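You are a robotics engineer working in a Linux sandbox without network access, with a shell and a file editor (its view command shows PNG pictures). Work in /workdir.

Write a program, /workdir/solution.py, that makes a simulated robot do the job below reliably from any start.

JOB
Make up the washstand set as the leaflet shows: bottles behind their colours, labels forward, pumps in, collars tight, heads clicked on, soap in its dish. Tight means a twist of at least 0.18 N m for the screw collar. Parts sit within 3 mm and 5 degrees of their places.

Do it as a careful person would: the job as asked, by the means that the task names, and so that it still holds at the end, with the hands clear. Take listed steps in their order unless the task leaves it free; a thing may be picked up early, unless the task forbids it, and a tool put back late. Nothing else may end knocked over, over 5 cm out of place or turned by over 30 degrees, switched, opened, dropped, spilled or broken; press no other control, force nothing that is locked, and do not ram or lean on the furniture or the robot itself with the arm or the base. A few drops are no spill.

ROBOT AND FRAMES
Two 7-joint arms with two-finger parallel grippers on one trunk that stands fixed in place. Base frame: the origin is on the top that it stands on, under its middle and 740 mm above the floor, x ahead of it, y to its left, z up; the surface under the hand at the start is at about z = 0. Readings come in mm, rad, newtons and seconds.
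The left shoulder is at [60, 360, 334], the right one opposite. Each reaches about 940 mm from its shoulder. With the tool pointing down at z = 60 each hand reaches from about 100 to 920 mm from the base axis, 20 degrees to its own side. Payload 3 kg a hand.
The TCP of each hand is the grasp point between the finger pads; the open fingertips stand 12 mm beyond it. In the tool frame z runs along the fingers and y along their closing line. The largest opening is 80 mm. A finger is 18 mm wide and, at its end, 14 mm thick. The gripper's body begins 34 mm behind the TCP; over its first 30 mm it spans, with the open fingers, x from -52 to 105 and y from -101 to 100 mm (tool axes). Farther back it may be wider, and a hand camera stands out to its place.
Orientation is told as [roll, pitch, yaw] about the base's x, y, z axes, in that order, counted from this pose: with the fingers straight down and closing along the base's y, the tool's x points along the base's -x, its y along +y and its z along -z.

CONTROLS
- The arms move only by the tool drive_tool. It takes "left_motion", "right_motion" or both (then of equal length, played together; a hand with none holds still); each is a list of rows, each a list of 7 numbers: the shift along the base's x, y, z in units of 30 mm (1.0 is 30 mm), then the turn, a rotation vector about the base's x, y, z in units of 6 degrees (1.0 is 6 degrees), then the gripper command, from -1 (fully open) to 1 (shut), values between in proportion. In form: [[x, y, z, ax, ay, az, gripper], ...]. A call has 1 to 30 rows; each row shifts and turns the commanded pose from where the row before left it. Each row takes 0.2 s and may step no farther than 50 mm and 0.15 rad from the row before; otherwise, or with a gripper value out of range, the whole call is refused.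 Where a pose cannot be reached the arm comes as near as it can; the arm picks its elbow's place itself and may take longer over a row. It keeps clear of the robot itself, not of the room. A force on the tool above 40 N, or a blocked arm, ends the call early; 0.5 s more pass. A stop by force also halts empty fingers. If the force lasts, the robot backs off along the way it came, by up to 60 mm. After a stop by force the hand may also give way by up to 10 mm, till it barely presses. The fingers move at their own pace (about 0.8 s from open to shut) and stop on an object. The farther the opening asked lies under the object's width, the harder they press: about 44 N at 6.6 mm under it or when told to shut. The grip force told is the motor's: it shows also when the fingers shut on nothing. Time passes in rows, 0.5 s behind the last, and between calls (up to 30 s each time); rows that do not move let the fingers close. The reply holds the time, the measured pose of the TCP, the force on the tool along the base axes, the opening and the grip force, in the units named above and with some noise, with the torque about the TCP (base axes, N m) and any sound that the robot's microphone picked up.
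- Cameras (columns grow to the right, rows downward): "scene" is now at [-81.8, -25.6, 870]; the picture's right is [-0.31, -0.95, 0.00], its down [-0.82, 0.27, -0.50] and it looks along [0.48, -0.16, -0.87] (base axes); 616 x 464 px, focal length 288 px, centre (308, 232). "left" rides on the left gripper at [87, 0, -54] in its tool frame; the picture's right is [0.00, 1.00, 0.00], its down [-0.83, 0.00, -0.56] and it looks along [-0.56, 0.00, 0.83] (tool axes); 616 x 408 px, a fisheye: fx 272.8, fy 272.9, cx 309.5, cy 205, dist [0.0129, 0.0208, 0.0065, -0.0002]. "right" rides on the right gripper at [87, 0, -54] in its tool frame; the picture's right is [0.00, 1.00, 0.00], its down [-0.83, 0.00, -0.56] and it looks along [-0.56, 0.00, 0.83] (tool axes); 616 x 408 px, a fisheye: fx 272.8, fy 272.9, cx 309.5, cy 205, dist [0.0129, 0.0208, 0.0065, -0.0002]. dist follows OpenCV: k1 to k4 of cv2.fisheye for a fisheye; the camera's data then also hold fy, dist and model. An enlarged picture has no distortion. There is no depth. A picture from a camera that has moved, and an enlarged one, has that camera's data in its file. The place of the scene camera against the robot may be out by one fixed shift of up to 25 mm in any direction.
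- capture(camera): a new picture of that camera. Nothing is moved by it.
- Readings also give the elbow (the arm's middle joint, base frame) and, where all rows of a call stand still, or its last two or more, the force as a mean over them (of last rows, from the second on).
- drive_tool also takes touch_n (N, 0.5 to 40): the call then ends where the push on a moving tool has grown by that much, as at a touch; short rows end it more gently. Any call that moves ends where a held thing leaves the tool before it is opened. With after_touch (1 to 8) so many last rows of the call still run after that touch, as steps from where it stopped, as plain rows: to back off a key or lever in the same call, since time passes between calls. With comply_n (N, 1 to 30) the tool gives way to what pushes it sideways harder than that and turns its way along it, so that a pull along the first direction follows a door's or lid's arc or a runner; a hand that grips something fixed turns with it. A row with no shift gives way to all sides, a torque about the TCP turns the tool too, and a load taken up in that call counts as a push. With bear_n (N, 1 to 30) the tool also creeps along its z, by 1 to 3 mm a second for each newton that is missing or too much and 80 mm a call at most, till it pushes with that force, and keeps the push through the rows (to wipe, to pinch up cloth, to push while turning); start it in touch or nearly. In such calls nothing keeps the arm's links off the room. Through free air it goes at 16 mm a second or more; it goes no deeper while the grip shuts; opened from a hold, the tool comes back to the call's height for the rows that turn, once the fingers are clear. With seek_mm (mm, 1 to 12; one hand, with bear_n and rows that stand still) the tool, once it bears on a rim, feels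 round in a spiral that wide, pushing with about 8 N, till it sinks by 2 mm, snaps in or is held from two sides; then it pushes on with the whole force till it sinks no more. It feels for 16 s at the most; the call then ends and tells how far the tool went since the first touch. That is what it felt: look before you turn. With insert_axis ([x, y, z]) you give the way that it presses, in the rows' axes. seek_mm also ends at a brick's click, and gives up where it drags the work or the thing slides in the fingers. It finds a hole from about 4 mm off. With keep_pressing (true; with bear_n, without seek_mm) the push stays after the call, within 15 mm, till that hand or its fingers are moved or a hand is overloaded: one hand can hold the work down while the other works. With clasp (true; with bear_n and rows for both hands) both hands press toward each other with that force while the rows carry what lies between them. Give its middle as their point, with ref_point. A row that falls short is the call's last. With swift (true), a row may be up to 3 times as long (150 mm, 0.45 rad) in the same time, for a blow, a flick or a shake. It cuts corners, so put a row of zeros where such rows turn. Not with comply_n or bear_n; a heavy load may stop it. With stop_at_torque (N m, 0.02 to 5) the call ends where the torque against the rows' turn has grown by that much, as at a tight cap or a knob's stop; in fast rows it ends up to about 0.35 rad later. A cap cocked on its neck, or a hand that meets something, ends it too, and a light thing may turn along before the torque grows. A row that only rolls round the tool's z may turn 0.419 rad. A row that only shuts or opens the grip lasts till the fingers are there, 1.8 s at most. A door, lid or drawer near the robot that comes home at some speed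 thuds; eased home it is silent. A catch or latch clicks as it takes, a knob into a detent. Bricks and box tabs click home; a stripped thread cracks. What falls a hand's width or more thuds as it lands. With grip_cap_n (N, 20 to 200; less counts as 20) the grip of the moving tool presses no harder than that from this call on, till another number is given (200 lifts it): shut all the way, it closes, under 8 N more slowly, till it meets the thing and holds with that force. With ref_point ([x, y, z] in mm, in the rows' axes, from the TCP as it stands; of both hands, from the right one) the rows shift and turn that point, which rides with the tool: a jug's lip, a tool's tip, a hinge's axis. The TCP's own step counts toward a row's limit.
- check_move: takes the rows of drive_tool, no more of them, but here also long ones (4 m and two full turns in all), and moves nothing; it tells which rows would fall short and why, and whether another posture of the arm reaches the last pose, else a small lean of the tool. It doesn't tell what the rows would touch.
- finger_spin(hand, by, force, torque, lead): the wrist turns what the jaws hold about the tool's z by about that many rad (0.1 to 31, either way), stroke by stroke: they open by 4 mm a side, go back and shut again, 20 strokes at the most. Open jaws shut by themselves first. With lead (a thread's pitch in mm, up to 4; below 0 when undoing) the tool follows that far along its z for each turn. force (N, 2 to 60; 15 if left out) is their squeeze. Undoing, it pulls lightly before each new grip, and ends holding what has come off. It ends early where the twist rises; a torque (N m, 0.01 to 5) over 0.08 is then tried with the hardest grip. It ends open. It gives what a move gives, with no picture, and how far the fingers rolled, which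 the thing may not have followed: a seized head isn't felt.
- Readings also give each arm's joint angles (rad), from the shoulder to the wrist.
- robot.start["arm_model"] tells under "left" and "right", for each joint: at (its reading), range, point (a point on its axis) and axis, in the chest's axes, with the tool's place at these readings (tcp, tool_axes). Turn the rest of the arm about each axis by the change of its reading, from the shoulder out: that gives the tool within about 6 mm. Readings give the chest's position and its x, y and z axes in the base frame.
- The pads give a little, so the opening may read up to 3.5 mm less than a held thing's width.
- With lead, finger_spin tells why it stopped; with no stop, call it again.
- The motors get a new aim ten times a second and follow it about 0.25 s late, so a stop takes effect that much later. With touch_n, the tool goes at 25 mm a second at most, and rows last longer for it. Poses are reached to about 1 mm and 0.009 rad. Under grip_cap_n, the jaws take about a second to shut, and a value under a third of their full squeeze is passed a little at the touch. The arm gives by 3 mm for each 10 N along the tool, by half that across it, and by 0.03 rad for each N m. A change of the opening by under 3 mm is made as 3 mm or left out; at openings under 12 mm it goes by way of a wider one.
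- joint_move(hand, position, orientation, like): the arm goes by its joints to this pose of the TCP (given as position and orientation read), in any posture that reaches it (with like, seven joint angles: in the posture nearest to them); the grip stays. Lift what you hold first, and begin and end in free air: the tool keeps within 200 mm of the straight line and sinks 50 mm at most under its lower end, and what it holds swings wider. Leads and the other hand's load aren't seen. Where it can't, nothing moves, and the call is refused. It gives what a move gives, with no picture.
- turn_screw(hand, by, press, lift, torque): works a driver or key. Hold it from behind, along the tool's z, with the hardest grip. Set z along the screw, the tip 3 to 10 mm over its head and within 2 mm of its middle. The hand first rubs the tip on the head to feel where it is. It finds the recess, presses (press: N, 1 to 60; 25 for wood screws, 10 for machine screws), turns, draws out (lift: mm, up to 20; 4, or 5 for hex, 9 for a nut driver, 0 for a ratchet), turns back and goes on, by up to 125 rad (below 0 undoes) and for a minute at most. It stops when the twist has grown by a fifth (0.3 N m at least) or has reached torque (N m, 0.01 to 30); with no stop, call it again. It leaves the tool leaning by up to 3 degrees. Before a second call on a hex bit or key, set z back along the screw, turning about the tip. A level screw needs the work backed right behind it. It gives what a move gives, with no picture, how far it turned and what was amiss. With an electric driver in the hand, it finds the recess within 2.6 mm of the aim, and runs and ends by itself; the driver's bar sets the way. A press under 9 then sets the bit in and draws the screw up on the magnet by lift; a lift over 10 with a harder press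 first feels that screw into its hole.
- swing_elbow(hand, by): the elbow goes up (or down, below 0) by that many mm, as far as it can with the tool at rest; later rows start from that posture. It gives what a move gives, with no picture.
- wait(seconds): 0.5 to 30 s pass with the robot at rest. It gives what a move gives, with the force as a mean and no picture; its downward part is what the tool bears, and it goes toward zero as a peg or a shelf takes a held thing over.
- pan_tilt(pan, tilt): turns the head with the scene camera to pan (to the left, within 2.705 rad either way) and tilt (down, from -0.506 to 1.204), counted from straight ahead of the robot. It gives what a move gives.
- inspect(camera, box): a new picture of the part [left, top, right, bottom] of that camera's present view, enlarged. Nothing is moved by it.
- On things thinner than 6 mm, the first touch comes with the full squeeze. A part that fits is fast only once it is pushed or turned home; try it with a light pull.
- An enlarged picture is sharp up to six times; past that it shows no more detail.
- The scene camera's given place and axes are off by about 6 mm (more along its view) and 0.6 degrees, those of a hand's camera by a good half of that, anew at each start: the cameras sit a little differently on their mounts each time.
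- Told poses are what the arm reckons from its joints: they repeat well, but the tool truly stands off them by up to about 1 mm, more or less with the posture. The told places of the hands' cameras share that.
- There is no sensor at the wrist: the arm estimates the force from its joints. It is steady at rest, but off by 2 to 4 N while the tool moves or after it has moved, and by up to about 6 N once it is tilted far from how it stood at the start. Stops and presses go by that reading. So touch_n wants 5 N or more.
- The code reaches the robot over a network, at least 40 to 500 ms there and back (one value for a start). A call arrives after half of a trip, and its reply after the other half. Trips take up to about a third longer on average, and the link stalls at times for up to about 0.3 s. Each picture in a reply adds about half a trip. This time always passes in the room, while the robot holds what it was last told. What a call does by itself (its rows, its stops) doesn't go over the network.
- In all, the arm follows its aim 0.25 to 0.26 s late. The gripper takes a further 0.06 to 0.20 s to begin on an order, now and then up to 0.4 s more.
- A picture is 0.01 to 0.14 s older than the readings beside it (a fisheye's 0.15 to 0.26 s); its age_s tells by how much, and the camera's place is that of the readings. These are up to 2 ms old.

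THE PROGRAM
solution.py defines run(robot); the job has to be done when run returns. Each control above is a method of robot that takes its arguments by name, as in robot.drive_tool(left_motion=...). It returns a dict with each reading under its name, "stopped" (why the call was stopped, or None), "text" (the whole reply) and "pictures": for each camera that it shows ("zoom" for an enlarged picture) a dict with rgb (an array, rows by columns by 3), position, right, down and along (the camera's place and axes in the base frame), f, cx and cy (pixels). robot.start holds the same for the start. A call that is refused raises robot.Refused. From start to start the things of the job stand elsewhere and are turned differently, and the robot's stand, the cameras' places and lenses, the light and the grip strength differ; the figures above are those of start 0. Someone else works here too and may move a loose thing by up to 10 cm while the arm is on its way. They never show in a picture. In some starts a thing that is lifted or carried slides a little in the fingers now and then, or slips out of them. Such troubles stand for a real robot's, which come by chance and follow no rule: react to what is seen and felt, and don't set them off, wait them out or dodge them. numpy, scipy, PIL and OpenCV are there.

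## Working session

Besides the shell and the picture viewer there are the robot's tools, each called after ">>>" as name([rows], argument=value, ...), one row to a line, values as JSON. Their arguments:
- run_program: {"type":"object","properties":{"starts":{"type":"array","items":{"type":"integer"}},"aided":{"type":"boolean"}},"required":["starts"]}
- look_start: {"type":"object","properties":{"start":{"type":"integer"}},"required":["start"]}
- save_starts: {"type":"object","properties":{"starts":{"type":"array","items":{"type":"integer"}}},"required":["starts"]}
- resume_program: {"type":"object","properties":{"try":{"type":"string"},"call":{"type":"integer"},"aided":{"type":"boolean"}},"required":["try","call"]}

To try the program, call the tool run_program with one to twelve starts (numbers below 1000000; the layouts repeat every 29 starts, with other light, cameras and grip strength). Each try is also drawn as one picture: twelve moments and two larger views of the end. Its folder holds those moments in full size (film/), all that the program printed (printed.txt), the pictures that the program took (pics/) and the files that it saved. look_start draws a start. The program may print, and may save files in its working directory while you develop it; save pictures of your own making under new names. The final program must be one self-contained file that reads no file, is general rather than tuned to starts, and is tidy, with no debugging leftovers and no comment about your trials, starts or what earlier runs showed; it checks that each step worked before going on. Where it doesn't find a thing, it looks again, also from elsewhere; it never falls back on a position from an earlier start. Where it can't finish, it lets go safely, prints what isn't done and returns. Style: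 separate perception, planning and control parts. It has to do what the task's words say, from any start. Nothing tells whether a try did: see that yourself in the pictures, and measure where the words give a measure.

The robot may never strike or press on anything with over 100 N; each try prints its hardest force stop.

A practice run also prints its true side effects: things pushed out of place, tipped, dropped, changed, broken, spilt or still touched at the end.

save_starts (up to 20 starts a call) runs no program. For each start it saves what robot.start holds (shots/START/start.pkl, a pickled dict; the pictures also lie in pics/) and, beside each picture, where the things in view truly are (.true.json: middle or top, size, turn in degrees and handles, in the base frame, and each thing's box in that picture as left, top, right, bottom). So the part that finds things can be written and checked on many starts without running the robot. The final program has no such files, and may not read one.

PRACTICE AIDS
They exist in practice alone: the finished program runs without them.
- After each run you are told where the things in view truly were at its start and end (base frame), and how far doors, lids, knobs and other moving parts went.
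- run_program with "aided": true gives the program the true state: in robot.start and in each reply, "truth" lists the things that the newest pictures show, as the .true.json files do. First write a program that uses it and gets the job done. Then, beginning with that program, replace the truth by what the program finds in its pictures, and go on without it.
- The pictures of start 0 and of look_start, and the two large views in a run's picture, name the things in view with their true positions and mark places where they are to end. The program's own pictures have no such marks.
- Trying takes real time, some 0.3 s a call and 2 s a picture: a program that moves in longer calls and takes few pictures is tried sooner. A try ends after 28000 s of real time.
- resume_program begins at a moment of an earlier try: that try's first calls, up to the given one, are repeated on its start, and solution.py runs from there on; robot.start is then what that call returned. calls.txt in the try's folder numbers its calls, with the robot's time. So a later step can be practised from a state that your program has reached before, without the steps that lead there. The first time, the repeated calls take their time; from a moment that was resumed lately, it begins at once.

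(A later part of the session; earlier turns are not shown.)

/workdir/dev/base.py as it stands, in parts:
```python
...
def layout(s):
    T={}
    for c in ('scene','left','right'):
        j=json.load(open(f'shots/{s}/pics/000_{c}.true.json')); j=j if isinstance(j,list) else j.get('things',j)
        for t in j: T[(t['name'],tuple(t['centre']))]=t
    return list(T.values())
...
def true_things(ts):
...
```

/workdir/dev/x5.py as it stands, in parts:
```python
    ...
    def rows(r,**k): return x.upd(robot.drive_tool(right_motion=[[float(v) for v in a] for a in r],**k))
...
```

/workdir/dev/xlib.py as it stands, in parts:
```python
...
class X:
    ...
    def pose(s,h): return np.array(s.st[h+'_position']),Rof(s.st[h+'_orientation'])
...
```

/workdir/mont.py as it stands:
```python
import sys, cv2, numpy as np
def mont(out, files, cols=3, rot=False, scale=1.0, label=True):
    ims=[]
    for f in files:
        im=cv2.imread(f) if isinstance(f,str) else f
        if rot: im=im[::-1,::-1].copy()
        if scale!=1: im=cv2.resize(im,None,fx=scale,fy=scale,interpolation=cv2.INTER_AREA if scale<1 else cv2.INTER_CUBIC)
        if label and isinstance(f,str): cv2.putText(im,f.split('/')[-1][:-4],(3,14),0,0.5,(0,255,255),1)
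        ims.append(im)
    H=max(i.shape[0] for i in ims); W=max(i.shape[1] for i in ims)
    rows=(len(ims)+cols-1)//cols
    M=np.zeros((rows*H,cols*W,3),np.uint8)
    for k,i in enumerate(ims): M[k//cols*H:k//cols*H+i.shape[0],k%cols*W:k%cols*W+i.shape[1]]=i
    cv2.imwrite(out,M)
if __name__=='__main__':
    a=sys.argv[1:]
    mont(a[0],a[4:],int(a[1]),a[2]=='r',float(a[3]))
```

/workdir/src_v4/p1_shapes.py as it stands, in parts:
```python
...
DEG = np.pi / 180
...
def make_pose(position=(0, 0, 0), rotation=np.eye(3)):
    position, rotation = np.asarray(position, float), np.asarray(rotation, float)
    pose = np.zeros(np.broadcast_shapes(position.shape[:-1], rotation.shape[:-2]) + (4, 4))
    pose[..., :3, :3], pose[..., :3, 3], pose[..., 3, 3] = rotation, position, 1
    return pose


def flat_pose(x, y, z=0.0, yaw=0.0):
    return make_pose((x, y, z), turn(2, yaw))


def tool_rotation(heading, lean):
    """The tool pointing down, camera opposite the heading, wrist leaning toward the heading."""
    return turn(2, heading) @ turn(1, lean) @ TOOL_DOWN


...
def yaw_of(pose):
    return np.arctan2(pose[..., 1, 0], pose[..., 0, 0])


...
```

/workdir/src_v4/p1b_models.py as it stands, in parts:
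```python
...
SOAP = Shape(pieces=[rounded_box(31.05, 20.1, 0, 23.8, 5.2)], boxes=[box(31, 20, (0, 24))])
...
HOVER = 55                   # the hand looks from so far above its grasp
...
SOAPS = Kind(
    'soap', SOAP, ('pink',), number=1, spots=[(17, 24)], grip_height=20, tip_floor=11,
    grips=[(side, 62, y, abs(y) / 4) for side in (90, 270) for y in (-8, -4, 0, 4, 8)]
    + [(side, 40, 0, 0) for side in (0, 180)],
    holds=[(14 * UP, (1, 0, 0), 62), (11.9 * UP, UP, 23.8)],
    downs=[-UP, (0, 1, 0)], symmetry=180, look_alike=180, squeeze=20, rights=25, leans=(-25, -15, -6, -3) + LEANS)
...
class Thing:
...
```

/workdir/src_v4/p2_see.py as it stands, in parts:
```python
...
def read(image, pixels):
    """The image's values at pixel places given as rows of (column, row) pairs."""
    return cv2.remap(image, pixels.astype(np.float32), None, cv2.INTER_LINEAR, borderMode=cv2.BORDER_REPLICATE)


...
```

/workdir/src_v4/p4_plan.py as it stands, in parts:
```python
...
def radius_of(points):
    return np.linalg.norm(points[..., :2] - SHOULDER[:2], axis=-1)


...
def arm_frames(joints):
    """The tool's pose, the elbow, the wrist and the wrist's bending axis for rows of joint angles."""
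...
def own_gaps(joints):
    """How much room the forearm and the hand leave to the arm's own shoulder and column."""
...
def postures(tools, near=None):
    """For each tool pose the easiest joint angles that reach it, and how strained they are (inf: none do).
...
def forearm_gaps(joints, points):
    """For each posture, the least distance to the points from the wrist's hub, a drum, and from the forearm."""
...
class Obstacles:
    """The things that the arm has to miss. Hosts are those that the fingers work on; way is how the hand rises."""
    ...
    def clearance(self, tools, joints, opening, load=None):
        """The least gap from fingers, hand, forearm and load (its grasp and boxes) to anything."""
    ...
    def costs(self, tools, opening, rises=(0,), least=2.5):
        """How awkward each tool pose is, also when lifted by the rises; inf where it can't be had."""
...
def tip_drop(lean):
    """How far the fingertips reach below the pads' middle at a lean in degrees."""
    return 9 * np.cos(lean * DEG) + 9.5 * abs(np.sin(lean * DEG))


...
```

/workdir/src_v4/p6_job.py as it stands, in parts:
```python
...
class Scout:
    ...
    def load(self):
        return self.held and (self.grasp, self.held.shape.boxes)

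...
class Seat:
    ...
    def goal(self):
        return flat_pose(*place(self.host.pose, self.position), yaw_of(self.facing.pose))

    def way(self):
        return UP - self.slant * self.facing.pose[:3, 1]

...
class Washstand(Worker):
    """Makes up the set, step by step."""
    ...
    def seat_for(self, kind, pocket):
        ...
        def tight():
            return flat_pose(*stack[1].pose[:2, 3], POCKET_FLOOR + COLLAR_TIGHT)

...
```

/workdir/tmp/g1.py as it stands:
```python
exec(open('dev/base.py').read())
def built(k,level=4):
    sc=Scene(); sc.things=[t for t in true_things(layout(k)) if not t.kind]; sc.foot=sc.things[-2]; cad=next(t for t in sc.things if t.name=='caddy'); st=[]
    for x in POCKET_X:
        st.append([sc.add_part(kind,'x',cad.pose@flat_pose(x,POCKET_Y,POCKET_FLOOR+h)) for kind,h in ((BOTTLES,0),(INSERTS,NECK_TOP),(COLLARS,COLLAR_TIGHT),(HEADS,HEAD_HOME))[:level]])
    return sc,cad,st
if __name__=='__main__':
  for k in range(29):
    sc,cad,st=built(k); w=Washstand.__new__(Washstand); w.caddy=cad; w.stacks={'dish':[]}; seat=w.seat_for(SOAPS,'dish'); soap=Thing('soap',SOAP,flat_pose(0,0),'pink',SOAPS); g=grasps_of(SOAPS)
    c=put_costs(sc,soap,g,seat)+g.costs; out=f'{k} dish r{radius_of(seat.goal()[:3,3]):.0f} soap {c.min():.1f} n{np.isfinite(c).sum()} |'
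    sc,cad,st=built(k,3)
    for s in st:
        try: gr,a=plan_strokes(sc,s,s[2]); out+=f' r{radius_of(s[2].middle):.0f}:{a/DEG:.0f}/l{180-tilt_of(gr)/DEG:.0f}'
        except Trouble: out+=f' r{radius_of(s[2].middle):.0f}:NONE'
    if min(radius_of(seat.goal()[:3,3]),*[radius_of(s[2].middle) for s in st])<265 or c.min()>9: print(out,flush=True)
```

```bash
cd /workdir && ls runs | tail -14; ls runs/035_start21 | head; cat runs/035_start23/printed.txt | cut -c1-220 | head -40; cat dev/stub.py; cat dev/truth.py
```

```text
034_start93
034_start94
034_start95
034_start96
035_start20
035_start21
035_start22
035_start23
035_start24
035_start25
035_start26
035_start27
035_start28
035_start97
calls.txt
film
film.png
pics
printed.txt
solution.py
Mishap: the arm fell short.
Mishap: the arm fell short.
Mishap: the head is not where it was.
Mishap: the head does not sit well in its place.
Mishap: a part cannot be gripped where it is.
Mishap: a part cannot be gripped where it is.
Mishap: a part cannot be gripped where it is.
Mishap: a part cannot be gripped where it is.
Mishap: a part cannot be gripped where it is.
Mishap: a part cannot be gripped where it is.
Mishap: a part cannot be gripped where it is.
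Mishap: a part cannot be gripped where it is.
Mishap: a part cannot be gripped where it is.
Mishap: a part cannot be gripped where it is.
Mishap: a part cannot be gripped where it is.
Mishap: no black head was found.
Not done: head (purple), soap
"""the job's planning on true layouts, with no pictures and no physics"""
exec(open('dev/base.py').read())
import traceback
V=os.environ.get('V'); notes=[]
def dbg(*a):
    if V: print(*a)
    if a[0] in('aside','TROUBLE'): notes.append(' '.join(map(str,a if a[0]!='aside' else (a[0],a[1],a[3]))))
    if a[0]=='==' and a[3]>14: notes.append(f'{a[1]} c{a[3]:.0f} l{a[5]} {a[8][:1]}{a[9][:1]}')
dbg_scene=dbg_stroke=dbg_push=lambda *a:None
vs_truth=lambda *a:''
class View:
    def __init__(s,arm): s.eye=place(arm.tool,CAMERA_IN_TOOL[:3,3])
class FakeArm(Arm):
    def __init__(s): s.q=postures(survey_poses(0)[3][None])[0][0]; s.T=s.aim=arm_frames(s.q[None])[0][0]; s.opening=s.w=80; s.gripped=0; s.reading={'t':0,'text':'snap','right_grip_force':0}; s.next_width=32; s.snaps=0
    tool=property(lambda s:s.T); joints=property(lambda s:s.q); width=property(lambda s:s.w)
    def trace(s,poses,step=35,**o):
        q,st=postures(poses[-1][None],s.q[None])
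        if np.isinf(st[0]): notes.append(f'unreach {traceback.extract_stack()[-3].name} {poses[-1][:3,3].round()}')
        else: s.q=q[0]
        s.T=s.aim=poses[-1]; return True
    def grip(s,o,**k): s.opening=o; s.w=o or s.next_width
    def swing(s,q): s.q=q; s.T=s.aim=arm_frames(q[None])[0][0]
    def zoom(s,*a): return View(s)
def fit_pose(pics,shape,col,pose,*a,**k): return Fit(pose,1,1,1)
def fit_resting(p,part,*a): return Fit(part.pose,1,1,1)
def fit_held(p,part,*a): return Fit(part.pose,1,1,1)
def screw_down(*a,**k): return True,True
def push_home(arm,**k): arm.snaps+=1
def label_signs(pics,b,bl):
    out=np.full(4,np.nan)
    for side in range(4):
        pts,n=side_patch(b,side)
        for p in pics:
            if unit(p.eye-pts.mean(0))@n>0.22 and blocked(p.eye,pts,bl).mean()<0.45: out[side]=float(abs(wrap(yaw_of(b.pose)+side*np.pi/2-b.turned))<0.3) if not b.seated else float(side==0)
    return out
_search=search_route
def search_route(*a):
    t0=time.time(); r=_search(*a); notes.append(f'rrt{"" if r else " FAIL"} {time.time()-t0:.0f}s'); return r
_out=way_out
def way_out(*a):
    t0=time.time(); r=_out(*a); notes.append(f'out{len(r)}/{time.time()-t0:.0f}s'); return r
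class Stub(Washstand):
    def __init__(s,k):
        s.arm=FakeArm(); s.scene=Scene(); s.scene.things=true_things(layout(k%29)); s.scene.foot=s.scene.things[-2]; s.held=s.grasp=None; s.sweeps=0; s.stacks={p:[] for p in(0,1,2,'dish')}
        s.scene.add('left hand',PARKED_HAND,make_pose((330,135,700)))
        T={t.name:t for t in s.scene.things}; s.caddy,s.scene.stand=T['caddy'],T['stand']; rng=np.random.default_rng(k); s.colours=[str(c) for c in rng.permutation(BOTTLE_COLOURS)]
        th=s.scene.things; hull=cv2.convexHull(np.array([t.pose[:2,3] for t in th if t.colour or t.name=='leaflet'],np.float32)); P=TABLE[::4,::4].reshape(-1,2); d=cKDTree(Obstacles(s.scene).all[:,:2]).query(P)[0]
        s.scene.bare=np.array([p for p in P[d>40] if cv2.pointPolygonTest(hull,tuple(map(float,p)),False)>0]); s.first=True; s.rng=rng
        if os.environ.get('FALL'):
            for kind in (BOTTLES,INSERTS,COLLARS,HEADS,SOAPS):
                if kind.name not in os.environ['FALL']: continue
                part=s.scene.loose(kind)[0]; down=np.array(kind.downs[-1 if kind is INSERTS else rng.integers(1,len(kind.downs))],float)
                pts=Obstacles(s.scene,part).all; d=cKDTree(pts[pts[:,2]<300,:2]).query(s.scene.bare)[0]; ok=s.scene.bare[d>=min(d.max(),part.shape.radius+8)]; spot=ok[rng.integers(len(ok))]
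                P=flat_pose(0,0,0,rng.uniform(0,6.28))@kind.shape.resting(unit(down)); part.pose=shifted(P,np.r_[spot-place(P,kind.shape.middle)[:2],0]); notes.append(f'[{part.name} t{tilt_of(part.pose)/DEG:.0f} r{radius_of(part.middle):.0f}]')
    def forget(s,*parts): s.last=parts and parts[0]; super().forget(*parts)
    def look_into(s,*a): return None
    def examine(s,spot,radius,colour,kinds):
        p=s.last; kind=p.kind; down=-p.pose[2,:3]
        to=min([unit(np.array(d,float)) for d in kind.downs]+[unit(down*(1,1,0))]*(kind in(COLLARS,INSERTS,BOTTLES)),key=lambda d:-d@down)
        R=Rotation.align_vectors([-UP],[p.pose[:3,:3]@to])[0].as_matrix(); m=p.middle; P=make_pose(m,R)@shifted(p.pose,-m); q=s.scene.add_part(kind,colour,P); q.pose=raised(P,-q.floor); q.turned=yaw_of(q.pose)
    def survey(s):
        if not s.first: return
        s.first=False
        for b in s.scene.loose(BOTTLES):
            if not b.upright: b.front_known=False; b.turned=0; continue
            b.turned=yaw_of(b.pose); b.pose=b.pose@flat_pose(0,0,0,s.rng.integers(4)*np.pi/2); pics=[s.look_at(b.corners,35)]; s.find_label(b,pics)
            if not b.front_known or len(pics)>3: notes.append(f'label {b.name} {b.front_known} {len(pics)}')
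    def take(s,plan):
        s.arm.next_width=plan.width; p0=plan.part.pose; super().take(plan)
    def put_aside(s,seat=None):
        part=s.held; y=yaw_of(part.pose); super().put_aside(seat)
        if part.kind is BOTTLES: part.turned+=yaw_of(part.pose)-s.y0
    def fetch(s,kind,colour,seat):
        s.y0=yaw_of((s.scene.loose(kind,colour)+[s.caddy])[0].pose); return super().fetch(kind,colour,seat)
    def lower(s,rise,way=UP): s.arm.trace([shifted(s.arm.aim,-rise*way)]); return 0
    def look_at_sides(s,bottles,sides):
        try: return super().look_at_sides(bottles,sides)
        except Trouble:
            if len(bottles)==3: notes.append('no front view')
            raise
    def measure(s,p,part,goal,**k): part.pose=goal; return 0,0,0,0
MISHAPS=4
_print=print
for k in map(int,sys.argv[1:]):
    t0=time.time(); notes.clear(); print=lambda *a,**k:(_print(*a) if V else notes.append('UNDONE') if 'Not done' in a[0] else None)
    w=Stub(k); w.make_up(); print=_print; print(k,f'{time.time()-t0:.0f}s',len(w.scene.bare),'; '.join(n for n in notes if not (os.environ.get('FALL') and n[:3] in('out','rrt') and 'FAIL' not in n)),flush=True)
def true_of(part,pose,truth):
    key={'pump':'insert','head':'pump head'}.get(part.name,part.name.replace(' bottle',' pump bottle'))
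    ts=[t for t in truth or [] if key in t['name']]; m=place(pose,part.shape.middle)
    return min(ts,key=lambda t:np.linalg.norm(np.array(t['centre'])-m)) if ts else None
def vs_truth(part,pose):
    t=true_of(part,pose,_REC.truth)
    if not t: return ''
    m=place(pose,{'pump':(0,0,-35.5),'head':(0,-11.5,12),'collar':(0,0,9.2)}.get(part.name,part.shape.middle))
    y='' if part.kind and not part.kind.look_alike else f" yaw {wrap(np.degrees(yaw_of(pose))-t['yaw'],180 if part.name in('soap','stand') else 360):.1f}"
    return f"|err {(m-t['centre']).round(1)}{y} tilt {tilt_of(pose)/DEG:.1f}/{t['tilt']}"
def dbg_scene(w):
    seen={}
    for n,k,r in _REC.log:
        if isinstance(r,dict):
            for t in r.get('truth') or []: seen[t['name'],tuple(t['centre'])]=t
    if not seen: return
    old,_REC.truth=_REC.truth,list(seen.values())
    dbg('scene:','; '.join(t.name+vs_truth(t,t.pose)[4:].split(' tilt')[0] for t in w.scene.things if t.name not in('mast','arm foot','wall','left hand')),w.colours); _REC.truth=old
def near_truth(key,xy):
    ts=[t for t in _REC.truth or [] if key in t['name']]
    return min(ts,key=lambda t:np.linalg.norm(np.array(t['centre'][:2])-xy)) if ts else {'yaw':np.nan,'centre':[np.nan]*3,'foot_top_z':[np.nan]*2,'tilt':0}
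def dbg_stroke(arm,tight,total,turned,through,want):
    if total>6.2*np.pi or not through:
        t=near_truth('collar',tight[:2,3]); dbg('stroke',round(total/DEG),round(turned/DEG),'' if through else 'STOP','Tz',arm.reading['right_torque'][2],'dz',round(arm.tool[2,3]-want[2,3],1),'true yaw',t['yaw'],t['foot_top_z'][0])
def dbg_push(arm,start,deep):
    h=near_truth('pump head',start[:2,3]); snap='snap' in arm.reading['text']
    if snap or arm.reading['stopped'] or globals().get('LOUD') or start[2,3]-deep[2,3]>23: dbg('PUSH','SNAP' if snap else '-','cmd',(deep-start)[:3,3],'moved',(arm.tool-start)[:3,3],'F',arm.reading['right_force'],'head z',h['centre'][2],'tilt',h['tilt'],'lean',round(np.degrees(np.arccos(-start[2,2]))))
```

View /workdir/runs/035_start21/film.png

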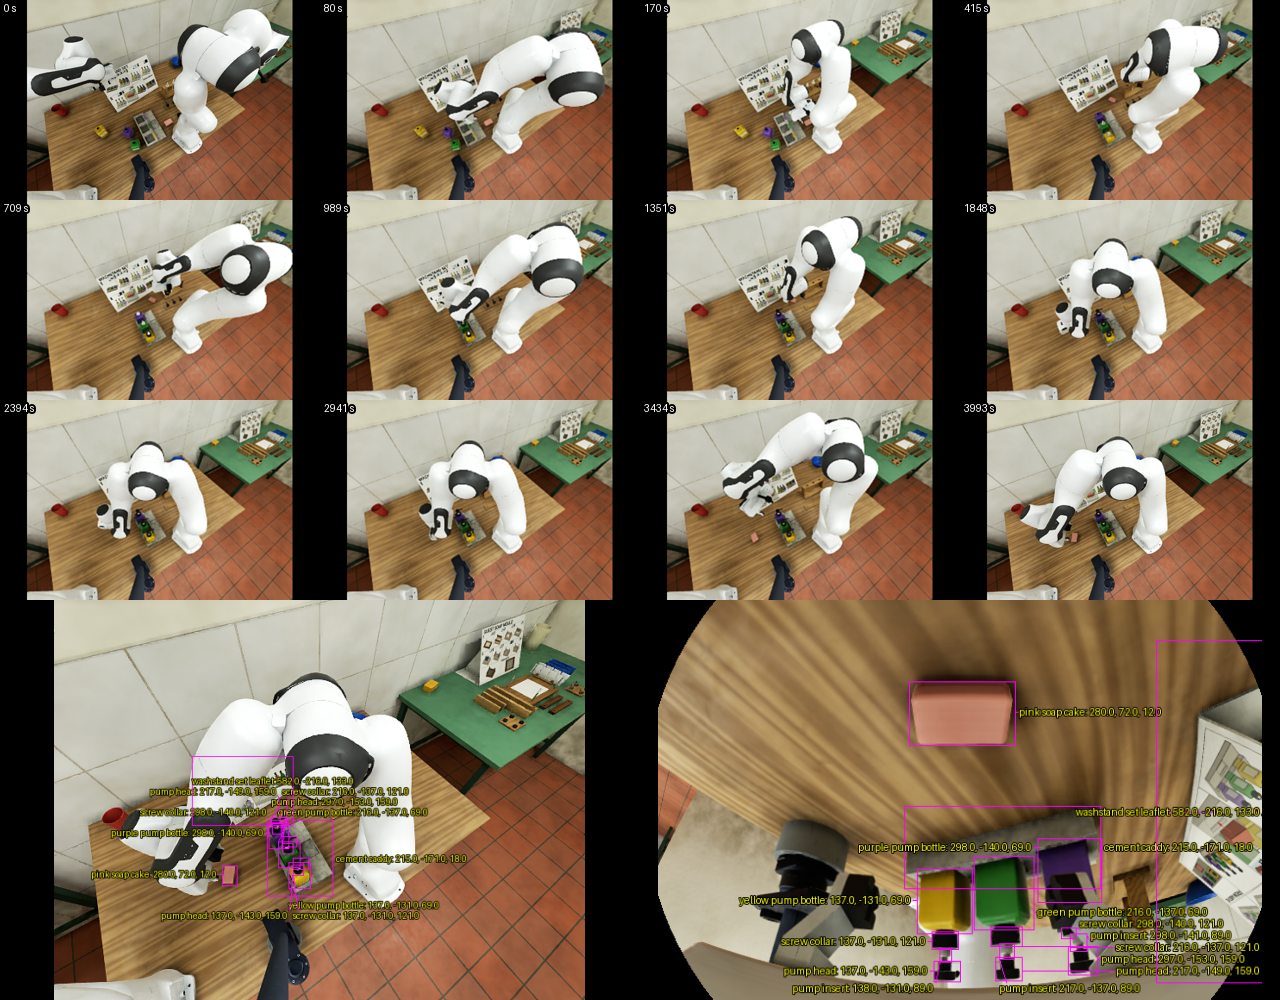

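```bash
cd /workdir && python3 - <<'E'
exec(open('tmp/g1.py').read().split("if __name__")[0])
for k in (21,23,26,13,3,12,15,27,28):
    print(k,[(t.name[:6],*t.pose[:2,3].round().astype(int).tolist()) for t in true_things(layout(k)) if t.name not in('wall','mast','arm foot')], round(yaw_of(built(k)[1].pose)/DEG))
import pickle
for k in (21,23,26):
    s=pickle.load(open(f'shots/{k}/start.pkl','rb')); print(k,s['left_position'],s['right_position'],s['chest position'])
s=pickle.load(open(f'shots/21/start.pkl','rb'))
print(s['arm_model']['left']); print(s['arm_model']['right'])
E
```

```text
21 [('caddy', 215, -171), ('yellow', 350, 126), ('pump', 400, -450), ('green ', 144, -30), ('pump', 400, -510), ('purple', 247, -25), ('soap', 172, -310), ('collar', 177, -420), ('head', 292, -388), ('collar', 119, -483), ('head', 287, -450), ('collar', 228, -583), ('head', 281, -512), ('leafle', 582, -216)] -3
23 [('caddy', 285, -212), ('yellow', 347, 118), ('pump', 408, -430), ('green ', 244, 9), ('pump', 431, -485), ('purple', 403, 21), ('pump', 455, -541), ('soap', 95, 6), ('collar', 221, -455), ('head', 300, -448), ('collar', 150, -522), ('head', 300, -510), ('collar', 205, -551), ('head', 300, -572), ('leafle', 591, -108), ('stand', 431, -485)] -35
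26 [('caddy', 250, -216), ('yellow', 355, 150), ('pump', 473, -485), ('green ', 177, 111), ('pump', 456, -543), ('purple', 357, 14), ('pump', 440, -601), ('soap', 161, 18), ('collar', 196, -427), ('head', 322, -440), ('collar', 125, -494), ('head', 331, -501), ('collar', 229, -532), ('head', 320, -554), ('stand', 456, -543)] 126
13 [('caddy', 358, -259), ('yellow', 377, 66), ('pump', 406, -467), ('green ', 201, 4), ('pump', 424, -524), ('purple', 324, -42), ('pump', 441, -581), ('soap', 202, -177), ('collar', 198, -373), ('head', 288, -476), ('collar', 178, -465), ('head', 307, -533), ('collar', 206, -618), ('head', 300, -600), ('leafle', 568, -103), ('stand', 424, -524)] 91
3 [('caddy', 284, -171), ('yellow', 204, 154), ('pump', 527, -245), ('green ', 104, 84), ('pump', 578, -277), ('purple', 302, 74), ('pump', 629, -308), ('soap', 396, -26), ('collar', 375, -394), ('head', 433, -308), ('collar', 340, -472), ('head', 476, -353), ('collar', 435, -438), ('head', 537, -387), ('leafle', 527, 77), ('stand', 578, -277)] 164
12 [('caddy', 329, -250), ('yellow', 425, 106), ('pump', 438, -499), ('green ', 258, 64), ('pump', 438, -559), ('purple', 350, -51), ('pump', 438, -619), ('soap', 17, -166), ('collar', 173, -395), ('head', 294, -505), ('collar', 144, -521), ('head', 291, -567), ('collar', 62, -604), ('head', 289, -629), ('leafle', 599, -185), ('stand', 438, -559)] 73
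15 [('caddy', 308, -279), ('yellow', 357, -59), ('pump', 377, -481), ('green ', 127, -25), ('pump', 384, -541), ('purple', 251, -80), ('pump', 390, -600), ('soap', 100, -132), ('collar', 151, -476), ('head', 254, -518), ('collar', 111, -545), ('head', 250, -580), ('collar', 178, -620), ('head', 247, -642), ('leafle', 588, -304), ('stand', 384, -541)] -4
27 [('caddy', 268, -219), ('yellow', 353, 114), ('pump', 422, -484), ('green ', 260, 138), ('pump', 451, -537), ('purple', 292, -22), ('pump', 480, -589), ('soap', 164, 36), ('collar', 219, -421), ('head', 305, -438), ('collar', 160, -507), ('head', 308, -499), ('collar', 236, -544), ('head', 312, -561), ('leafle', 555, -104), ('stand', 451, -537)] -116
28 [('caddy', 383, -297), ('yellow', 233, 135), ('pump', 640, -299), ('green ', 144, -174), ('pump', 684, -340), ('purple', 279, 9), ('pump', 727, -381), ('soap', 291, -148), ('collar', 479, -424), ('head', 528, -381), ('collar', 492, -525), ('head', 581, -413), ('collar', 402, -561), ('head', 652, -459), ('leafle', 532, 92), ('stand', 684, -340)] 59
21 [485.0, -21.3, 313.2] [68.8, -779.9, 315.5] [-0.0, 0.1, 334.0]
23 [562.4, -76.0, 349.8] [68.4, -779.3, 278.1] [0.1, -0.1, 334.1]
26 [484.4, -26.1, 375.5] [418.5, -488.3, 297.8] [0.1, -0.1, 334.0]
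{'at': [0.6552, 0.08639, 0.07784, 2.01114, -0.00873, 1.04388, 0.73688], 'range': [[-2.86234, 2.86234], [-1.72788, 1.72788], [-2.86234, 2.86234], [0.10472, 3.03687], [-2.86234, 2.86234], [-0.57596, 3.12414], [-3.64774, 2.07694]], 'point': [[60.0, 360.0, 0.0], [60.0, 360.0, 0.0], [81.6, 343.4, 314.9], [142.7, 288.4, 307.8], [419.8, 37.9, 186.1], [419.8, 37.9, 186.1], [485.0, -21.2, 79.2]], 'axis': [[0.0, 0.0, -1.0], [0.6094, 0.7929, 0.0], [-0.0684, 0.0526, -0.9963], [0.6689, 0.7433, -0.0067], [-0.6404, 0.5809, 0.5024], [0.6722, 0.7404, 0.0008], [-0.0009, -0.0002, 1.0]], 'slides': [False, False, False, False, False, False, False], 'tcp': [485.1, -21.2, -20.8], 'tool_axes': [[-1.0, 0.0002, -0.0009], [0.0002, 1.0, 0.0002], [0.0009, 0.0002, -1.0]]}
{'at': [-1.54043, -0.36722, -0.00838, 2.50333, -0.00506, 1.00496, -1.54915], 'range': [[-2.86234, 2.86234], [-1.72788, 1.72788], [-2.86234, 2.86234], [0.10472, 3.03687], [-2.86234, 2.86234], [-0.57596, 3.12414], [-3.64774, 2.07694]], 'point': [[60.0, -360.0, 0.0], [60.0, -360.0, 0.0], [56.6, -246.6, 295.0], [58.2, -323.6, 324.6], [66.9, -691.9, 188.6], [66.9, -691.9, 188.6], [69.0, -780.0, 81.6]], 'axis': [[0.0, 0.0, 1.0], [0.9995, 0.0304, 0.0], [-0.0109, 0.3589, 0.9333], [0.9997, 0.0225, 0.003], [0.0207, -0.8442, -0.5357], [0.9997, 0.0252, -0.0012], [-0.0012, -0.0005, -1.0]], 'slides': [False, False, False, False, False, False, False], 'tcp': [68.9, -780.0, -18.4], 'tool_axes': [[-1.0, -0.0035, 0.0012], [-0.0035, 1.0, -0.0005], [-0.0012, -0.0005, -1.0]]}
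```

```bash
cd /workdir && cat > tmp/h1.py <<'E'
exec(open('tmp/g1.py').read().split("if __name__")[0])
for k in (21,23,13):
    sc,cad,st=built(k); w=Washstand.__new__(Washstand); w.caddy=cad; w.stacks={'dish':[]}; seat=w.seat_for(SOAPS,'dish'); soap=Thing('soap',SOAP,flat_pose(0,0),'pink',SOAPS)
    ob=Obstacles(sc,soap,[],seat.way()); rows=[]
    for (h,wd),lean,off in itertools.product(((90,62),(270,62),(0,40),(180,40)),range(-50,60,3),(-12,-8,-4,0,4,8,12)):
        R=tool_rotation(h*DEG,lean*DEG); pads=np.array((0,0,max(20,11+tip_drop(lean))))+(np.array((0,off,0)) if wd==62 else np.array((off*2,0,0)))
        rows.append((h,wd,lean,off,seat.goal()@make_pose(pads-3*R[:,2],R)))
    T=np.array([r[4] for r in rows]); q,s=postures(T); print(k,'reachable',np.isfinite(s).sum(),'of',len(T))
    out=[]
    for wd in (62,40):
        I=[i for i,r in enumerate(rows) if r[1]==wd and np.isfinite(s[i])]
        g=ob.clearance(T[I],q[I],wd+10); fg=forearm_gaps(q[I],ob.tall); 
        out+=[(round(a,1),round(b,1),rows[i][:4],round(s[i],1),q[i].round(2).tolist()) for a,b,i in zip(g,fg,I)]
    for o in sorted(out,reverse=True)[:6]: print('  ',o)
k=26; sc,cad,st=built(k,3)
for s in st:
    ob=Obstacles(sc,hosts=s); tight=s[2].pose; print('collar r',radius_of(s[2].middle).round())
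    for lean in (20,27,34,41,48,54,60,66):
        T=[]
        for h in range(0,360,5):
            R=tool_rotation(h*DEG,lean*DEG); T.append(tight@make_pose(np.array((0,0,1.5+max(15,3.5+tip_drop(lean))))-3*R[:,2],R))
        c=ob.costs(np.array(T),44,(0,HOVER)); print(lean,''.join('.' if np.isinf(x) else str(min(9,int(x/3))) for x in c))
E
python3 tmp/h1.py 2>&1 | sed 's/np.float64//g'
```

```text
21 reachable 844 of 1036
   ((5.9), (41.6), (90, 62, -20, 12), (6.5), [0.31, 0.13, 0.5, 2.96, 2.42, 0.26, -3.14])
   ((5.9), (38.4), (90, 62, -17, 12), (6.0), [0.7, 0.12, 0.19, 2.95, 2.4, 0.23, -3.03])
   ((5.8), (37.8), (90, 62, -14, -8), (7.0), [0.53, 0.13, 0.31, 2.95, 2.41, 0.17, -3.1])
   ((5.7), (45.2), (90, 62, -23, 12), (7.3), [-0.07, 0.15, 0.8, 2.97, 2.44, 0.28, -3.24])
   ((5.6), (33.3), (90, 62, -11, -8), (6.5), [1.12, 0.14, -0.17, 2.96, 2.32, 0.17, -2.89])
   ((5.5), (49.9), (90, 62, -26, 12), (8.2), [-0.35, 0.2, 1.0, 2.98, 2.44, 0.3, -3.35])
23 reachable 904 of 1036
   ((6.5), (55.2), (90, 62, -26, 0), (11.1), [0.56, 0.09, -0.05, 3.0, 2.63, 0.41, -3.07])
   ((6.2), (47.8), (90, 62, -20, -8), (9.3), [0.79, 0.11, -0.21, 2.97, 2.61, 0.3, -2.98])
   ((6.2), (42.5), (90, 62, -17, -8), (8.2), [0.99, 0.13, -0.35, 2.95, 2.56, 0.25, -2.88])
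   ((6.1), (53.3), (90, 62, -23, -8), (10.8), [0.41, 0.09, 0.1, 2.99, 2.64, 0.34, -3.09])
   ((6.1), (49.9), (90, 62, -23, 0), (9.8), [0.46, 0.1, 0.07, 2.97, 2.64, 0.33, -3.07])
   ((5.9), (56.7), (90, 62, -29, 8), (11.5), [0.75, 0.09, -0.24, 3.01, 2.62, 0.48, -3.06])
13 reachable 1031 of 1036
   ((4.8), (58.6), (270, 62, 25, -12), (0.0), [0.1, 0.34, 0.13, 2.5, 0.07, 0.73, 0.16])
   ((3.8), (18.8), (90, 62, -2, 0), (0.0), [0.24, 0.25, 0.04, 2.8, -0.01, 0.13, -2.87])
   ((3.5), (56.8), (270, 62, 25, -8), (0.0), [0.1, 0.34, 0.14, 2.51, 0.07, 0.72, 0.16])
   ((2.8), (23.0), (90, 62, -5, 4), (0.0), [0.16, 0.24, 0.11, 2.78, -0.02, 0.2, -2.87])
   ((2.1), (14.5), (90, 62, 1, -8), (0.0), [0.31, 0.27, -0.02, 2.8, 0.01, 0.06, -2.88])
   ((1.8), (9.7), (90, 62, 4, -12), (0.0), [0.37, 0.28, -0.07, 2.81, 0.02, -0.02, -2.88])
collar r 216.0
20 .............................................22222222223................
27 .....................................2222111111111111112................
34 ...................................211111111111111110001.......22.......
41 .................................211100000000000000000013........44.....
48 .................................110000000000000000000012...............
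54 ................................1100000000000000000000002...............
60 ...............................11103200000000000000000001...............
66 ...............................11210000000000000000000001...............
collar r 203.0
20 ........................................................................
27 ..............................................2......212......23........
34 ..........................................2112.......101.......2112.....
41 ..........................................33........31013........33.....
48 ....................................................21012...............
54 ....................................................20012...............
60 ....................................................10001...............
66 ....................................................10001...............
collar r 220.0
20 .....................................................32222222222233.....
27 .............................................33......211111111111111122.
34 12.........................................222.......1000111111111111111
41 0112......................................44........31000000000000000000
48 2...................................................21000011010000100000
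54 ....................................................21000000000000021.12
60 ......3.............................................100000000000000...13
66 ....................................................100000000000000.....
```

```bash
cd /workdir && python3 dev/build.py dev/truth.py && cat dev/build.py && cat dev/g.sh dev/sum.py
```

```text
2657 lines
"""build.py [final | extra files...]: joins the parts into solution.py"""
import sys,glob,re
parts=sorted(glob.glob('src/p*.py'),key=lambda f:f.split('/')[1].split('_')[0])
text=''.join(open(f).read() for f in parts)
if sys.argv[1:]==['final']:
    text=''.join(l for l in text.splitlines(True) if not l.lstrip().startswith("dbg"))
else:
    text+=''.join('\n\n'+open(f).read() for f in sys.argv[1:])+open('dev/rec.py').read()
compile(text,'solution.py','exec'); open('solution.py','w').write(text); print(len(text.splitlines()),'lines')
#!/bin/bash
# g.sh run_start pattern before after
echo "=== $1 $2"; grep -v "scene:\|caddy again\|PUSH -\|front [a-z]* bottle" runs/$1/dbg.txt | grep -m1 -B$3 -A$4 "$2" | sed 's/; the commanded pose.*//; s/  */ /g' | cut -c1-170
"""sum.py run: mishaps and troubles in short"""
import sys,glob,re
for d in sorted(glob.glob(f'runs/{int(sys.argv[1]):03d}_*')):
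    t=open(d+'/printed.txt').read(); print(d[9:],'|',' / '.join(l.replace('Mishap: ','')[:60] for l in t.splitlines() if not l.startswith('calls'))[:400])
```

>>> run_program(starts=[23], aided=true)

```text
start 23: the program ran to its end; ended at 1423 s after 808 calls; force stops 0; side effects: none; picture: runs/037_start23/film.png
truly, at the start (base frame, mm): cement caddy middle [285.0, -212.0, 18.0], turned -35.0 degrees; yellow pump bottle middle [347.0, 118.0, 57.0], turned -141.0 degrees; pump insert middle [408.0, -430.0, 89.0], turned -67.0 degrees; green pump bottle middle [244.0, 9.0, 57.0], turned -101.0 degrees; pump insert middle [431.0, -485.0, 89.0], turned -67.0 degrees; purple pump bottle middle [403.0, 21.0, 57.0], turned -73.0 degrees; pump insert middle [455.0, -541.0, 89.0], turned -67.0 degrees; pink soap cake middle [95.0, 6.0, 12.0], turned -61.0 degrees; screw collar middle [221.0, -455.0, 9.0], turned -102.0 degrees; pump head middle [312.0, -448.0, 20.0], turned 90.0 degrees; screw collar middle [150.0, -522.0, 9.0], turned -81.0 degrees; pump head middle [312.0, -510.0, 20.0], turned 90.0 degrees; screw collar middle [205.0, -551.0, 9.0], turned -111.0 degrees; pump head middle [312.0, -572.0, 20.0], turned 90.0 degrees; washstand set leaflet middle [591.0, -108.0, 133.0], turned -97.0 degrees; peg board middle [300.0, -510.0, 8.0], turned -90.0 degrees
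truly, at the end (base frame, mm): cement caddy middle [285.0, -212.0, 18.0], turned -35.0 degrees; yellow pump bottle middle [241.0, -137.0, 69.0], turned -36.0 degrees; pump insert middle [306.0, -184.0, 89.0], turned -34.0 degrees; green pump bottle middle [306.0, -184.0, 69.0], turned -36.0 degrees; pump insert middle [371.0, -230.0, 89.0], turned 24.0 degrees; purple pump bottle middle [371.0, -230.0, 69.0], turned -36.0 degrees; pump insert middle [241.0, -136.0, 89.0], turned -77.0 degrees; pink soap cake middle [260.0, -249.0, 24.0], turned 145.0 degrees; screw collar middle [371.0, -230.0, 121.0], turned 163.0 degrees; pump head middle [299.0, -194.0, 159.0], turned -35.0 degrees; screw collar middle [306.0, -184.0, 121.0], turned -155.0 degrees; pump head middle [364.0, -240.0, 159.0], turned -34.0 degrees; screw collar middle [241.0, -137.0, 121.0], turned 50.0 degrees; pump head middle [234.0, -146.0, 159.0], turned -35.0 degrees; pump stand middle [502.0, -409.0, 62.0], turned -16.0 degrees; peg board middle [300.0, -511.0, 8.0], turned -90.0 degrees
Mishap: the arm fell short.
Mishap: the arm was stopped: stopped (right hand): the held thing left the tool; the commanded pose is now the measured one.
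Mishap: the spout does not point to the front.
The washstand set is made up.
calls 808 pictures 137 cpu 78
```

```bash
cd /workdir; grep -v "spot\|label\|PUSH -\|stroke \|host\|held\|width\|locate\|touch at\|check" runs/037_start23/dbg.txt | sed 's/  */ /g' | cut -c1-170 | head -60; python3 - <<'E'
exec(open('dev/base.py').read())
L=pickle.load(open('runs/037_start23/log.pkl','rb')); last=None
for i,(n,k,r) in enumerate(L):
    if isinstance(r,dict):
        for t in r.get('truth') or []:
            if 'stand' in t['name'] and 'wash' not in t['name'] and (t['centre'],t['yaw'])!=last: last=(t['centre'],t['yaw']); print(i,n,last)
E
```

```text
[16] leaflet 0.91
[16] caddy 0.78
[16] stand 0.96
[26] calibrated 0.9103896103896104 [-0.39 -5.5 1.07] [-0.53 -0.17 -0.1 ]
[29] pumps [0.96, 1.0, 1.0]
[55] scene: leaflet [ 0.7 -0. -18. ] yaw -0.3; caddy [-0.5 -0.9 -0. ] yaw -0.1; stand [-0.2 -0.8 0. ] yaw 0.0; pump [-0.7 -0.1 -0.5]; pump [-0.2 -0.9 -0.5]; pump [-0.7 -0
[55] == yellow bottle cost 7.4 lean 10 t 79.9 
[61] take yellow bottle score 0.98 sharp 0.99 seen 1.0 moved 1.4 |err [0.2 0.5 0.1] yaw 0.0 tilt 0.1/0
[76] == green bottle cost 7.8 lean 10 t 117.5 
[81] take green bottle score 0.89 sharp 0.88 seen 1.0 moved 2.5 |err [-0.2 -0.8 -1. ] yaw 0.8 tilt 0.0/0
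[96] == purple bottle cost 6.4 lean 0 t 149.7 
[99] take purple bottle score 0.89 sharp 0.93 seen 1.0 moved 1.7 |err [-0.3 -2.2 -0.6] yaw 0.1 tilt 0.2/0
[118] front yellow bottle 1.0
[118] front green bottle 1.0
[118] front purple bottle 1.0
[118] == pump cost 3.1 lean 10 t 183.4 
[122] take pump score 1.0 sharp 1.0 seen 0.6 moved 1.1 |err [-1.3 0.6 -0.7] tilt 0.1/0
[137] == pump cost 2.8 lean 10 t 219.9 
[141] take pump score 0.99 sharp 1.0 seen 0.45 moved 0.6 |err [-0.8 -1. -0.8] tilt 0.1/0
[156] == pump cost 2.6 lean 0 t 257.3 
[160] take pump score 1.0 sharp 1.0 seen 0.56 moved 0.6 |err [-0.6 -1. -0.6] tilt 0.1/0
[179] == collar cost 8.3 lean 20 t 301.1 
[184] take collar score 0.95 sharp 1.0 seen 1.0 moved 0.9 |err [-0.4 -1.1 -0.4] tilt 0.0/0
[199] strokes of 120 lean 0
[282] == collar cost 10.3 lean 30 t 495.5 
[287] take collar score 0.98 sharp 0.98 seen 1.0 moved 1.2 |err [ 0.1 0. -0.4] tilt 0.0/0
[304] strokes of 120 lean 0
[380] == collar cost 10.5 lean 34 t 683.7 
[385] take collar score 0.84 sharp 0.97 seen 1.0 moved 1.4 |err [-0.2 0.3 0.2] tilt 0.0/0
[402] strokes of 120 lean 0
[467] == head cost 5.0 lean 10 t 852.1 
[473] take head score 0.92 sharp 0.95 seen 1.0 moved 2.1 |err [-1.2 -0.5 -0.3] yaw 0.0 tilt 0.0/0
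[494] drive_tool: heard: snap
[494] PUSH SNAP cmd [ -1. -0.9 -14. ] moved [ 0.1 0.2 -7.9] F [0.2, -1.5, 14.9] head z 159.0 tilt 2 lean 7
[499] == head cost 7.9 lean 10 t 901.8 
[504] take head score 0.91 sharp 0.94 seen 1.0 moved 3.1 |err [-0.9 0. -0.3] yaw -0.5 tilt 0.0/0
[511] REFUSED joint_move it found no way there; nothing moved
[513] REFUSED joint_move it found no way there; nothing moved
[514] drive_tool: right hand out of reach, approached as far as the arm can: row 10 (row 10: joint 5, 6 at its end (1 is at the shoulder); short by 19.0 mm and 0.035 rad)
[516] TROUBLE the arm fell short
[518] REFUSED joint_move it found no way there; nothing moved
[520] REFUSED joint_move it found no way there; nothing moved
[522] REFUSED joint_move it found no way there; nothing moved
[523] drive_tool: right hand out of reach, approached as far as the arm can: row 23 (row 23: joint 5, 6 at its end (1 is at the shoulder); short by 5.0 mm and 0.035 rad)
[527] REFUSED joint_move it found no way there; nothing moved
[529] REFUSED joint_move it found no way there; nothing moved
[531] REFUSED joint_move it found no way there; nothing moved
[532] drive_tool: right hand out of reach, approached as far as the arm can: row 23 (row 23: joint 5, 6 at its end (1 is at the shoulder); short by 8.0 mm and 0.052 rad)
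[553] caddy again 0.89 1.0
[556] scene: leaflet [ 0.7 -0. -18. ] yaw -0.3; caddy [-0.3 -1.7 -0.1] yaw -0.2; stand [-0.2 -0.8 0. ] yaw 0.0; pump [-0.3 -0.6 -0.5]; pump [-0.2 0.4 -0.5]; pump [-0.3 -0
[559] lean yellow bottle 0.61 4 0.61 4
[561] lean green bottle 0.81 1 0.81 1
[563] lean purple bottle 0.69 1 0.69 1
[563] == head cost 7.4 lean 10 t 1007.6 
[568] take head score 0.95 sharp 0.95 seen 1.0 moved 2.6 |err [-1.4 -1.3 -0. ] yaw 0.4 tilt 0.0/0
[595] caddy again 0.92 0.8
[604] scene: leaflet [ 0.7 -0. -18. ] yaw -0.3; caddy [-0.3 -1.7 -0.1] yaw -0.2; stand [-0.2 -0.8 0. ] yaw 0.0; pump [-0.3 -0.6 -0.5]; pump [-0.2 0.4 -0.5]; pump [-0.3 -0
[608] lean yellow bottle 0.67 2 0.67 2
[610] lean green bottle 0.96 1 0.96 1
[612] lean purple bottle 0.95 1 0.95 1
3 joint_move ([431.0, -485.0, 62.0], -67.0)
523 drive_tool ([502.0, -409.0, 62.0], -16.0)
```

```bash
cd /workdir && python3 - <<'E'
exec(open('dev/base.py').read())
L=pickle.load(open('runs/037_start23/log.pkl','rb'))
for i in range(505,536):
    n,k,r=L[i]
    if n=='joint_move': print(i,n,np.round(k['position']),'like',np.array(k['like']),'' if isinstance(r,dict) else 'REF')
    if isinstance(r,dict) and 'right_joint angles' in r:
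        q=np.array(r['right_joint angles']); T,e,w,ax=arm_frames(q[None]); print('   ',i,n,np.round(r['right_position']),q,'own',own_gaps(q[None]).round(),'wrist',w[0].round(),'F',r['right_force'],[t['centre'] for t in r.get('truth') or [] if 'pump stand' in t['name']])
E
```

```text
    505 drive_tool [ 299. -510.   82.] [-1.19 -0.09  0.81  3.01  1.14  0.23  1.02] own [29.] wrist [ 262. -444.  294.] F [-2.3, -0.8, -0.2] [[431.0, -485.0, 62.0]]
    506 drive_tool [ 299. -512.   82.] [-1.2  -0.09  0.81  3.    1.13  0.23  1.02] own [30.] wrist [ 262. -445.  294.] F [-2.6, -0.6, -0.8] [[431.0, -485.0, 62.0]]
    507 drive_tool [ 300. -512.   28.] [-1.2   0.37  0.77  2.76  1.83 -0.1   0.21] own [78.] wrist [ 328. -468.  247.] F [-0.4, -0.6, -0.5] [[431.0, -485.0, 62.0]]
    508 drive_tool [ 300. -512.   28.] [-1.19  0.37  0.77  2.76  1.83 -0.1   0.21] own [78.] wrist [ 328. -468.  247.] F [-0.5, 0.0, 0.7] [[431.0, -485.0, 62.0]]
    509 drive_tool [ 299. -512.   44.] [-1.54  0.47  1.09  2.75  1.87 -0.27  0.1 ] own [73.] wrist [ 334. -476.  263.] F [-0.4, -1.2, -0.7] [[431.0, -485.0, 62.0]]
    510 drive_tool [ 299. -512.   84.] [-1.84  0.56  1.38  2.71  2.08 -0.45 -0.14] own [66.] wrist [ 346. -493.  303.] F [-0.8, 0.3, -1.8] [[431.0, -485.0, 62.0]]
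511 joint_move [ 342. -579.  125.] like [-1.51 -0.16  1.01  2.86  1.43  0.29  0.59] REF
    512 drive_tool [ 342. -579.  125.] [-2.1   0.54  1.57  2.66  1.95 -0.38 -0.19] own [85.] wrist [ 343. -534.  346.] F [-2.0, -0.2, -1.6] [[431.0, -485.0, 62.0]]
513 joint_move [ 299. -512.  225.] like [-1.18 -0.88  0.64  3.01  0.79  1.02  1.32] REF
    514 drive_tool [ 325. -547.  192.] [-2.31  0.34  1.69  2.48  2.87 -0.57 -1.11] own [43.] wrist [ 357. -598.  409.] F [-0.8, 0.3, -1.6] [[431.0, -485.0, 62.0]]
515 joint_move [ 342. -579.  125.] like [-2.1   0.54  1.57  2.66  1.95 -0.38 -0.19] 
    515 joint_move [ 342. -579.  125.] [-2.1   0.55  1.57  2.67  1.94 -0.39 -0.18] own [85.] wrist [ 343. -534.  345.] F [-0.5, 0.9, -1.6] [[431.0, -485.0, 62.0]]
516 joint_move [ 299. -512.   84.] like [-1.84  0.56  1.38  2.71  2.08 -0.45 -0.14] 
    516 joint_move [ 298. -512.   84.] [-1.84  0.55  1.38  2.72  2.07 -0.44 -0.13] own [64.] wrist [ 345. -491.  303.] F [-0.7, -0.4, -1.1] [[431.0, -485.0, 62.0]]
    517 drive_tool [ 299. -512.  139.] [-2.09  0.55  1.64  2.66  2.35 -0.57 -0.41] own [39.] wrist [ 354. -514.  357.] F [0.2, -0.4, -1.9] [[431.0, -485.0, 62.0]]
518 joint_move [ 346. -570.  111.] like [-1.77 -0.03  1.34  2.81  1.73  0.11  0.36] REF
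    519 drive_tool [ 346. -570.  112.] [-1.89  0.24  1.4   2.67  2.15 -0.14 -0.21] own [79.] wrist [ 350. -518.  331.] F [-0.2, -0.2, -1.2] [[431.0, -485.0, 62.0]]
520 joint_move [ 322. -524.  155.] like [-1.45 -0.61  1.03  2.96  1.1   0.78  1.12] REF
    521 drive_tool [ 323. -524.  156.] [-2.03  0.45  1.55  2.54  2.59 -0.57 -0.66] own [50.] wrist [ 377. -550.  372.] F [-0.3, -1.3, -2.8] [[431.0, -485.0, 62.0]]
522 joint_move [ 424. -222.  207.] like [-0.01 -0.26  0.3   2.7   0.56  0.78  0.47] REF
    523 drive_tool [ 483. -283.  186.] [-1.06  0.56  1.23  2.17  2.86 -0.57 -1.94] own [167.] wrist [ 532. -340.  398.] F [0.4, 1.2, -2.2] [[502.0, -409.0, 62.0]]
524 joint_move [ 322. -524.  155.] like [-2.03  0.45  1.55  2.54  2.59 -0.57 -0.66] 
    524 joint_move [ 322. -524.  156.] [-2.04  0.46  1.55  2.54  2.58 -0.57 -0.66] own [49.] wrist [ 377. -549.  372.] F [-1.0, 0.7, -1.8] [[502.0, -409.0, 62.0]]
525 joint_move [ 346. -570.  112.] like [-1.89  0.24  1.4   2.67  2.15 -0.14 -0.21] 
    525 joint_move [ 346. -570.  112.] [-1.9   0.25  1.4   2.67  2.14 -0.15 -0.21] own [79.] wrist [ 350. -518.  331.] F [-1.1, 0.4, -1.3] [[502.0, -409.0, 62.0]]
526 joint_move [ 299. -512.  139.] like [-2.09  0.55  1.64  2.66  2.35 -0.57 -0.41] 
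    526 joint_move [ 298. -512.  139.] [-2.09  0.55  1.64  2.67  2.35 -0.57 -0.4 ] own [39.] wrist [ 354. -513.  357.] F [-1.1, 0.2, -2.0] [[502.0, -409.0, 62.0]]
527 joint_move [ 345. -570.  111.] like [-1.77 -0.03  1.34  2.81  1.73  0.11  0.36] REF
    528 drive_tool [ 345. -570.  111.] [-1.88  0.23  1.39  2.68  2.14 -0.13 -0.21] own [79.] wrist [ 349. -517.  330.] F [-1.1, -0.1, -1.0] [[502.0, -409.0, 62.0]]
529 joint_move [ 322. -524.  155.] like [-1.44 -0.61  1.03  2.96  1.1   0.78  1.12] REF
    530 drive_tool [ 322. -525.  155.] [-2.03  0.46  1.55  2.54  2.57 -0.57 -0.65] own [50.] wrist [ 378. -549.  372.] F [-0.6, -0.2, -0.5] [[502.0, -409.0, 62.0]]
531 joint_move [ 418. -224.  207.] like [ 0.03 -0.28  0.24  2.73  0.61  0.77  0.68] REF
    532 drive_tool [ 470. -279.  189.] [-1.11  0.55  1.29  2.21  2.86 -0.57 -1.74] own [143.] wrist [ 519. -334.  401.] F [-0.3, -0.4, -1.3] [[502.0, -409.0, 62.0]]
533 joint_move [ 322. -524.  155.] like [-2.03  0.46  1.55  2.54  2.57 -0.57 -0.65] 
    533 joint_move [ 322. -524.  155.] [-2.02  0.46  1.54  2.54  2.58 -0.57 -0.66] own [50.] wrist [ 378. -549.  371.] F [0.0, -0.6, -1.5] [[502.0, -409.0, 62.0]]
534 joint_move [ 346. -570.  111.] like [-1.88  0.23  1.39  2.68  2.14 -0.13 -0.21] 
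    534 joint_move [ 346. -570.  110.] [-1.89  0.23  1.41  2.69  2.06 -0.14 -0.12] own [79.] wrist [ 347. -510.  328.] F [-1.8, -0.5, -1.2] [[502.0, -409.0, 62.0]]
535 joint_move [ 299. -512.  139.] like [-2.09  0.55  1.64  2.67  2.35 -0.57 -0.4 ] 
    535 joint_move [ 299. -511.  140.] [-2.1   0.55  1.65  2.67  2.35 -0.57 -0.4 ] own [38.] wrist [ 353. -512.  358.] F [-1.6, -1.3, -0.2] [[502.0, -409.0, 62.0]]
```

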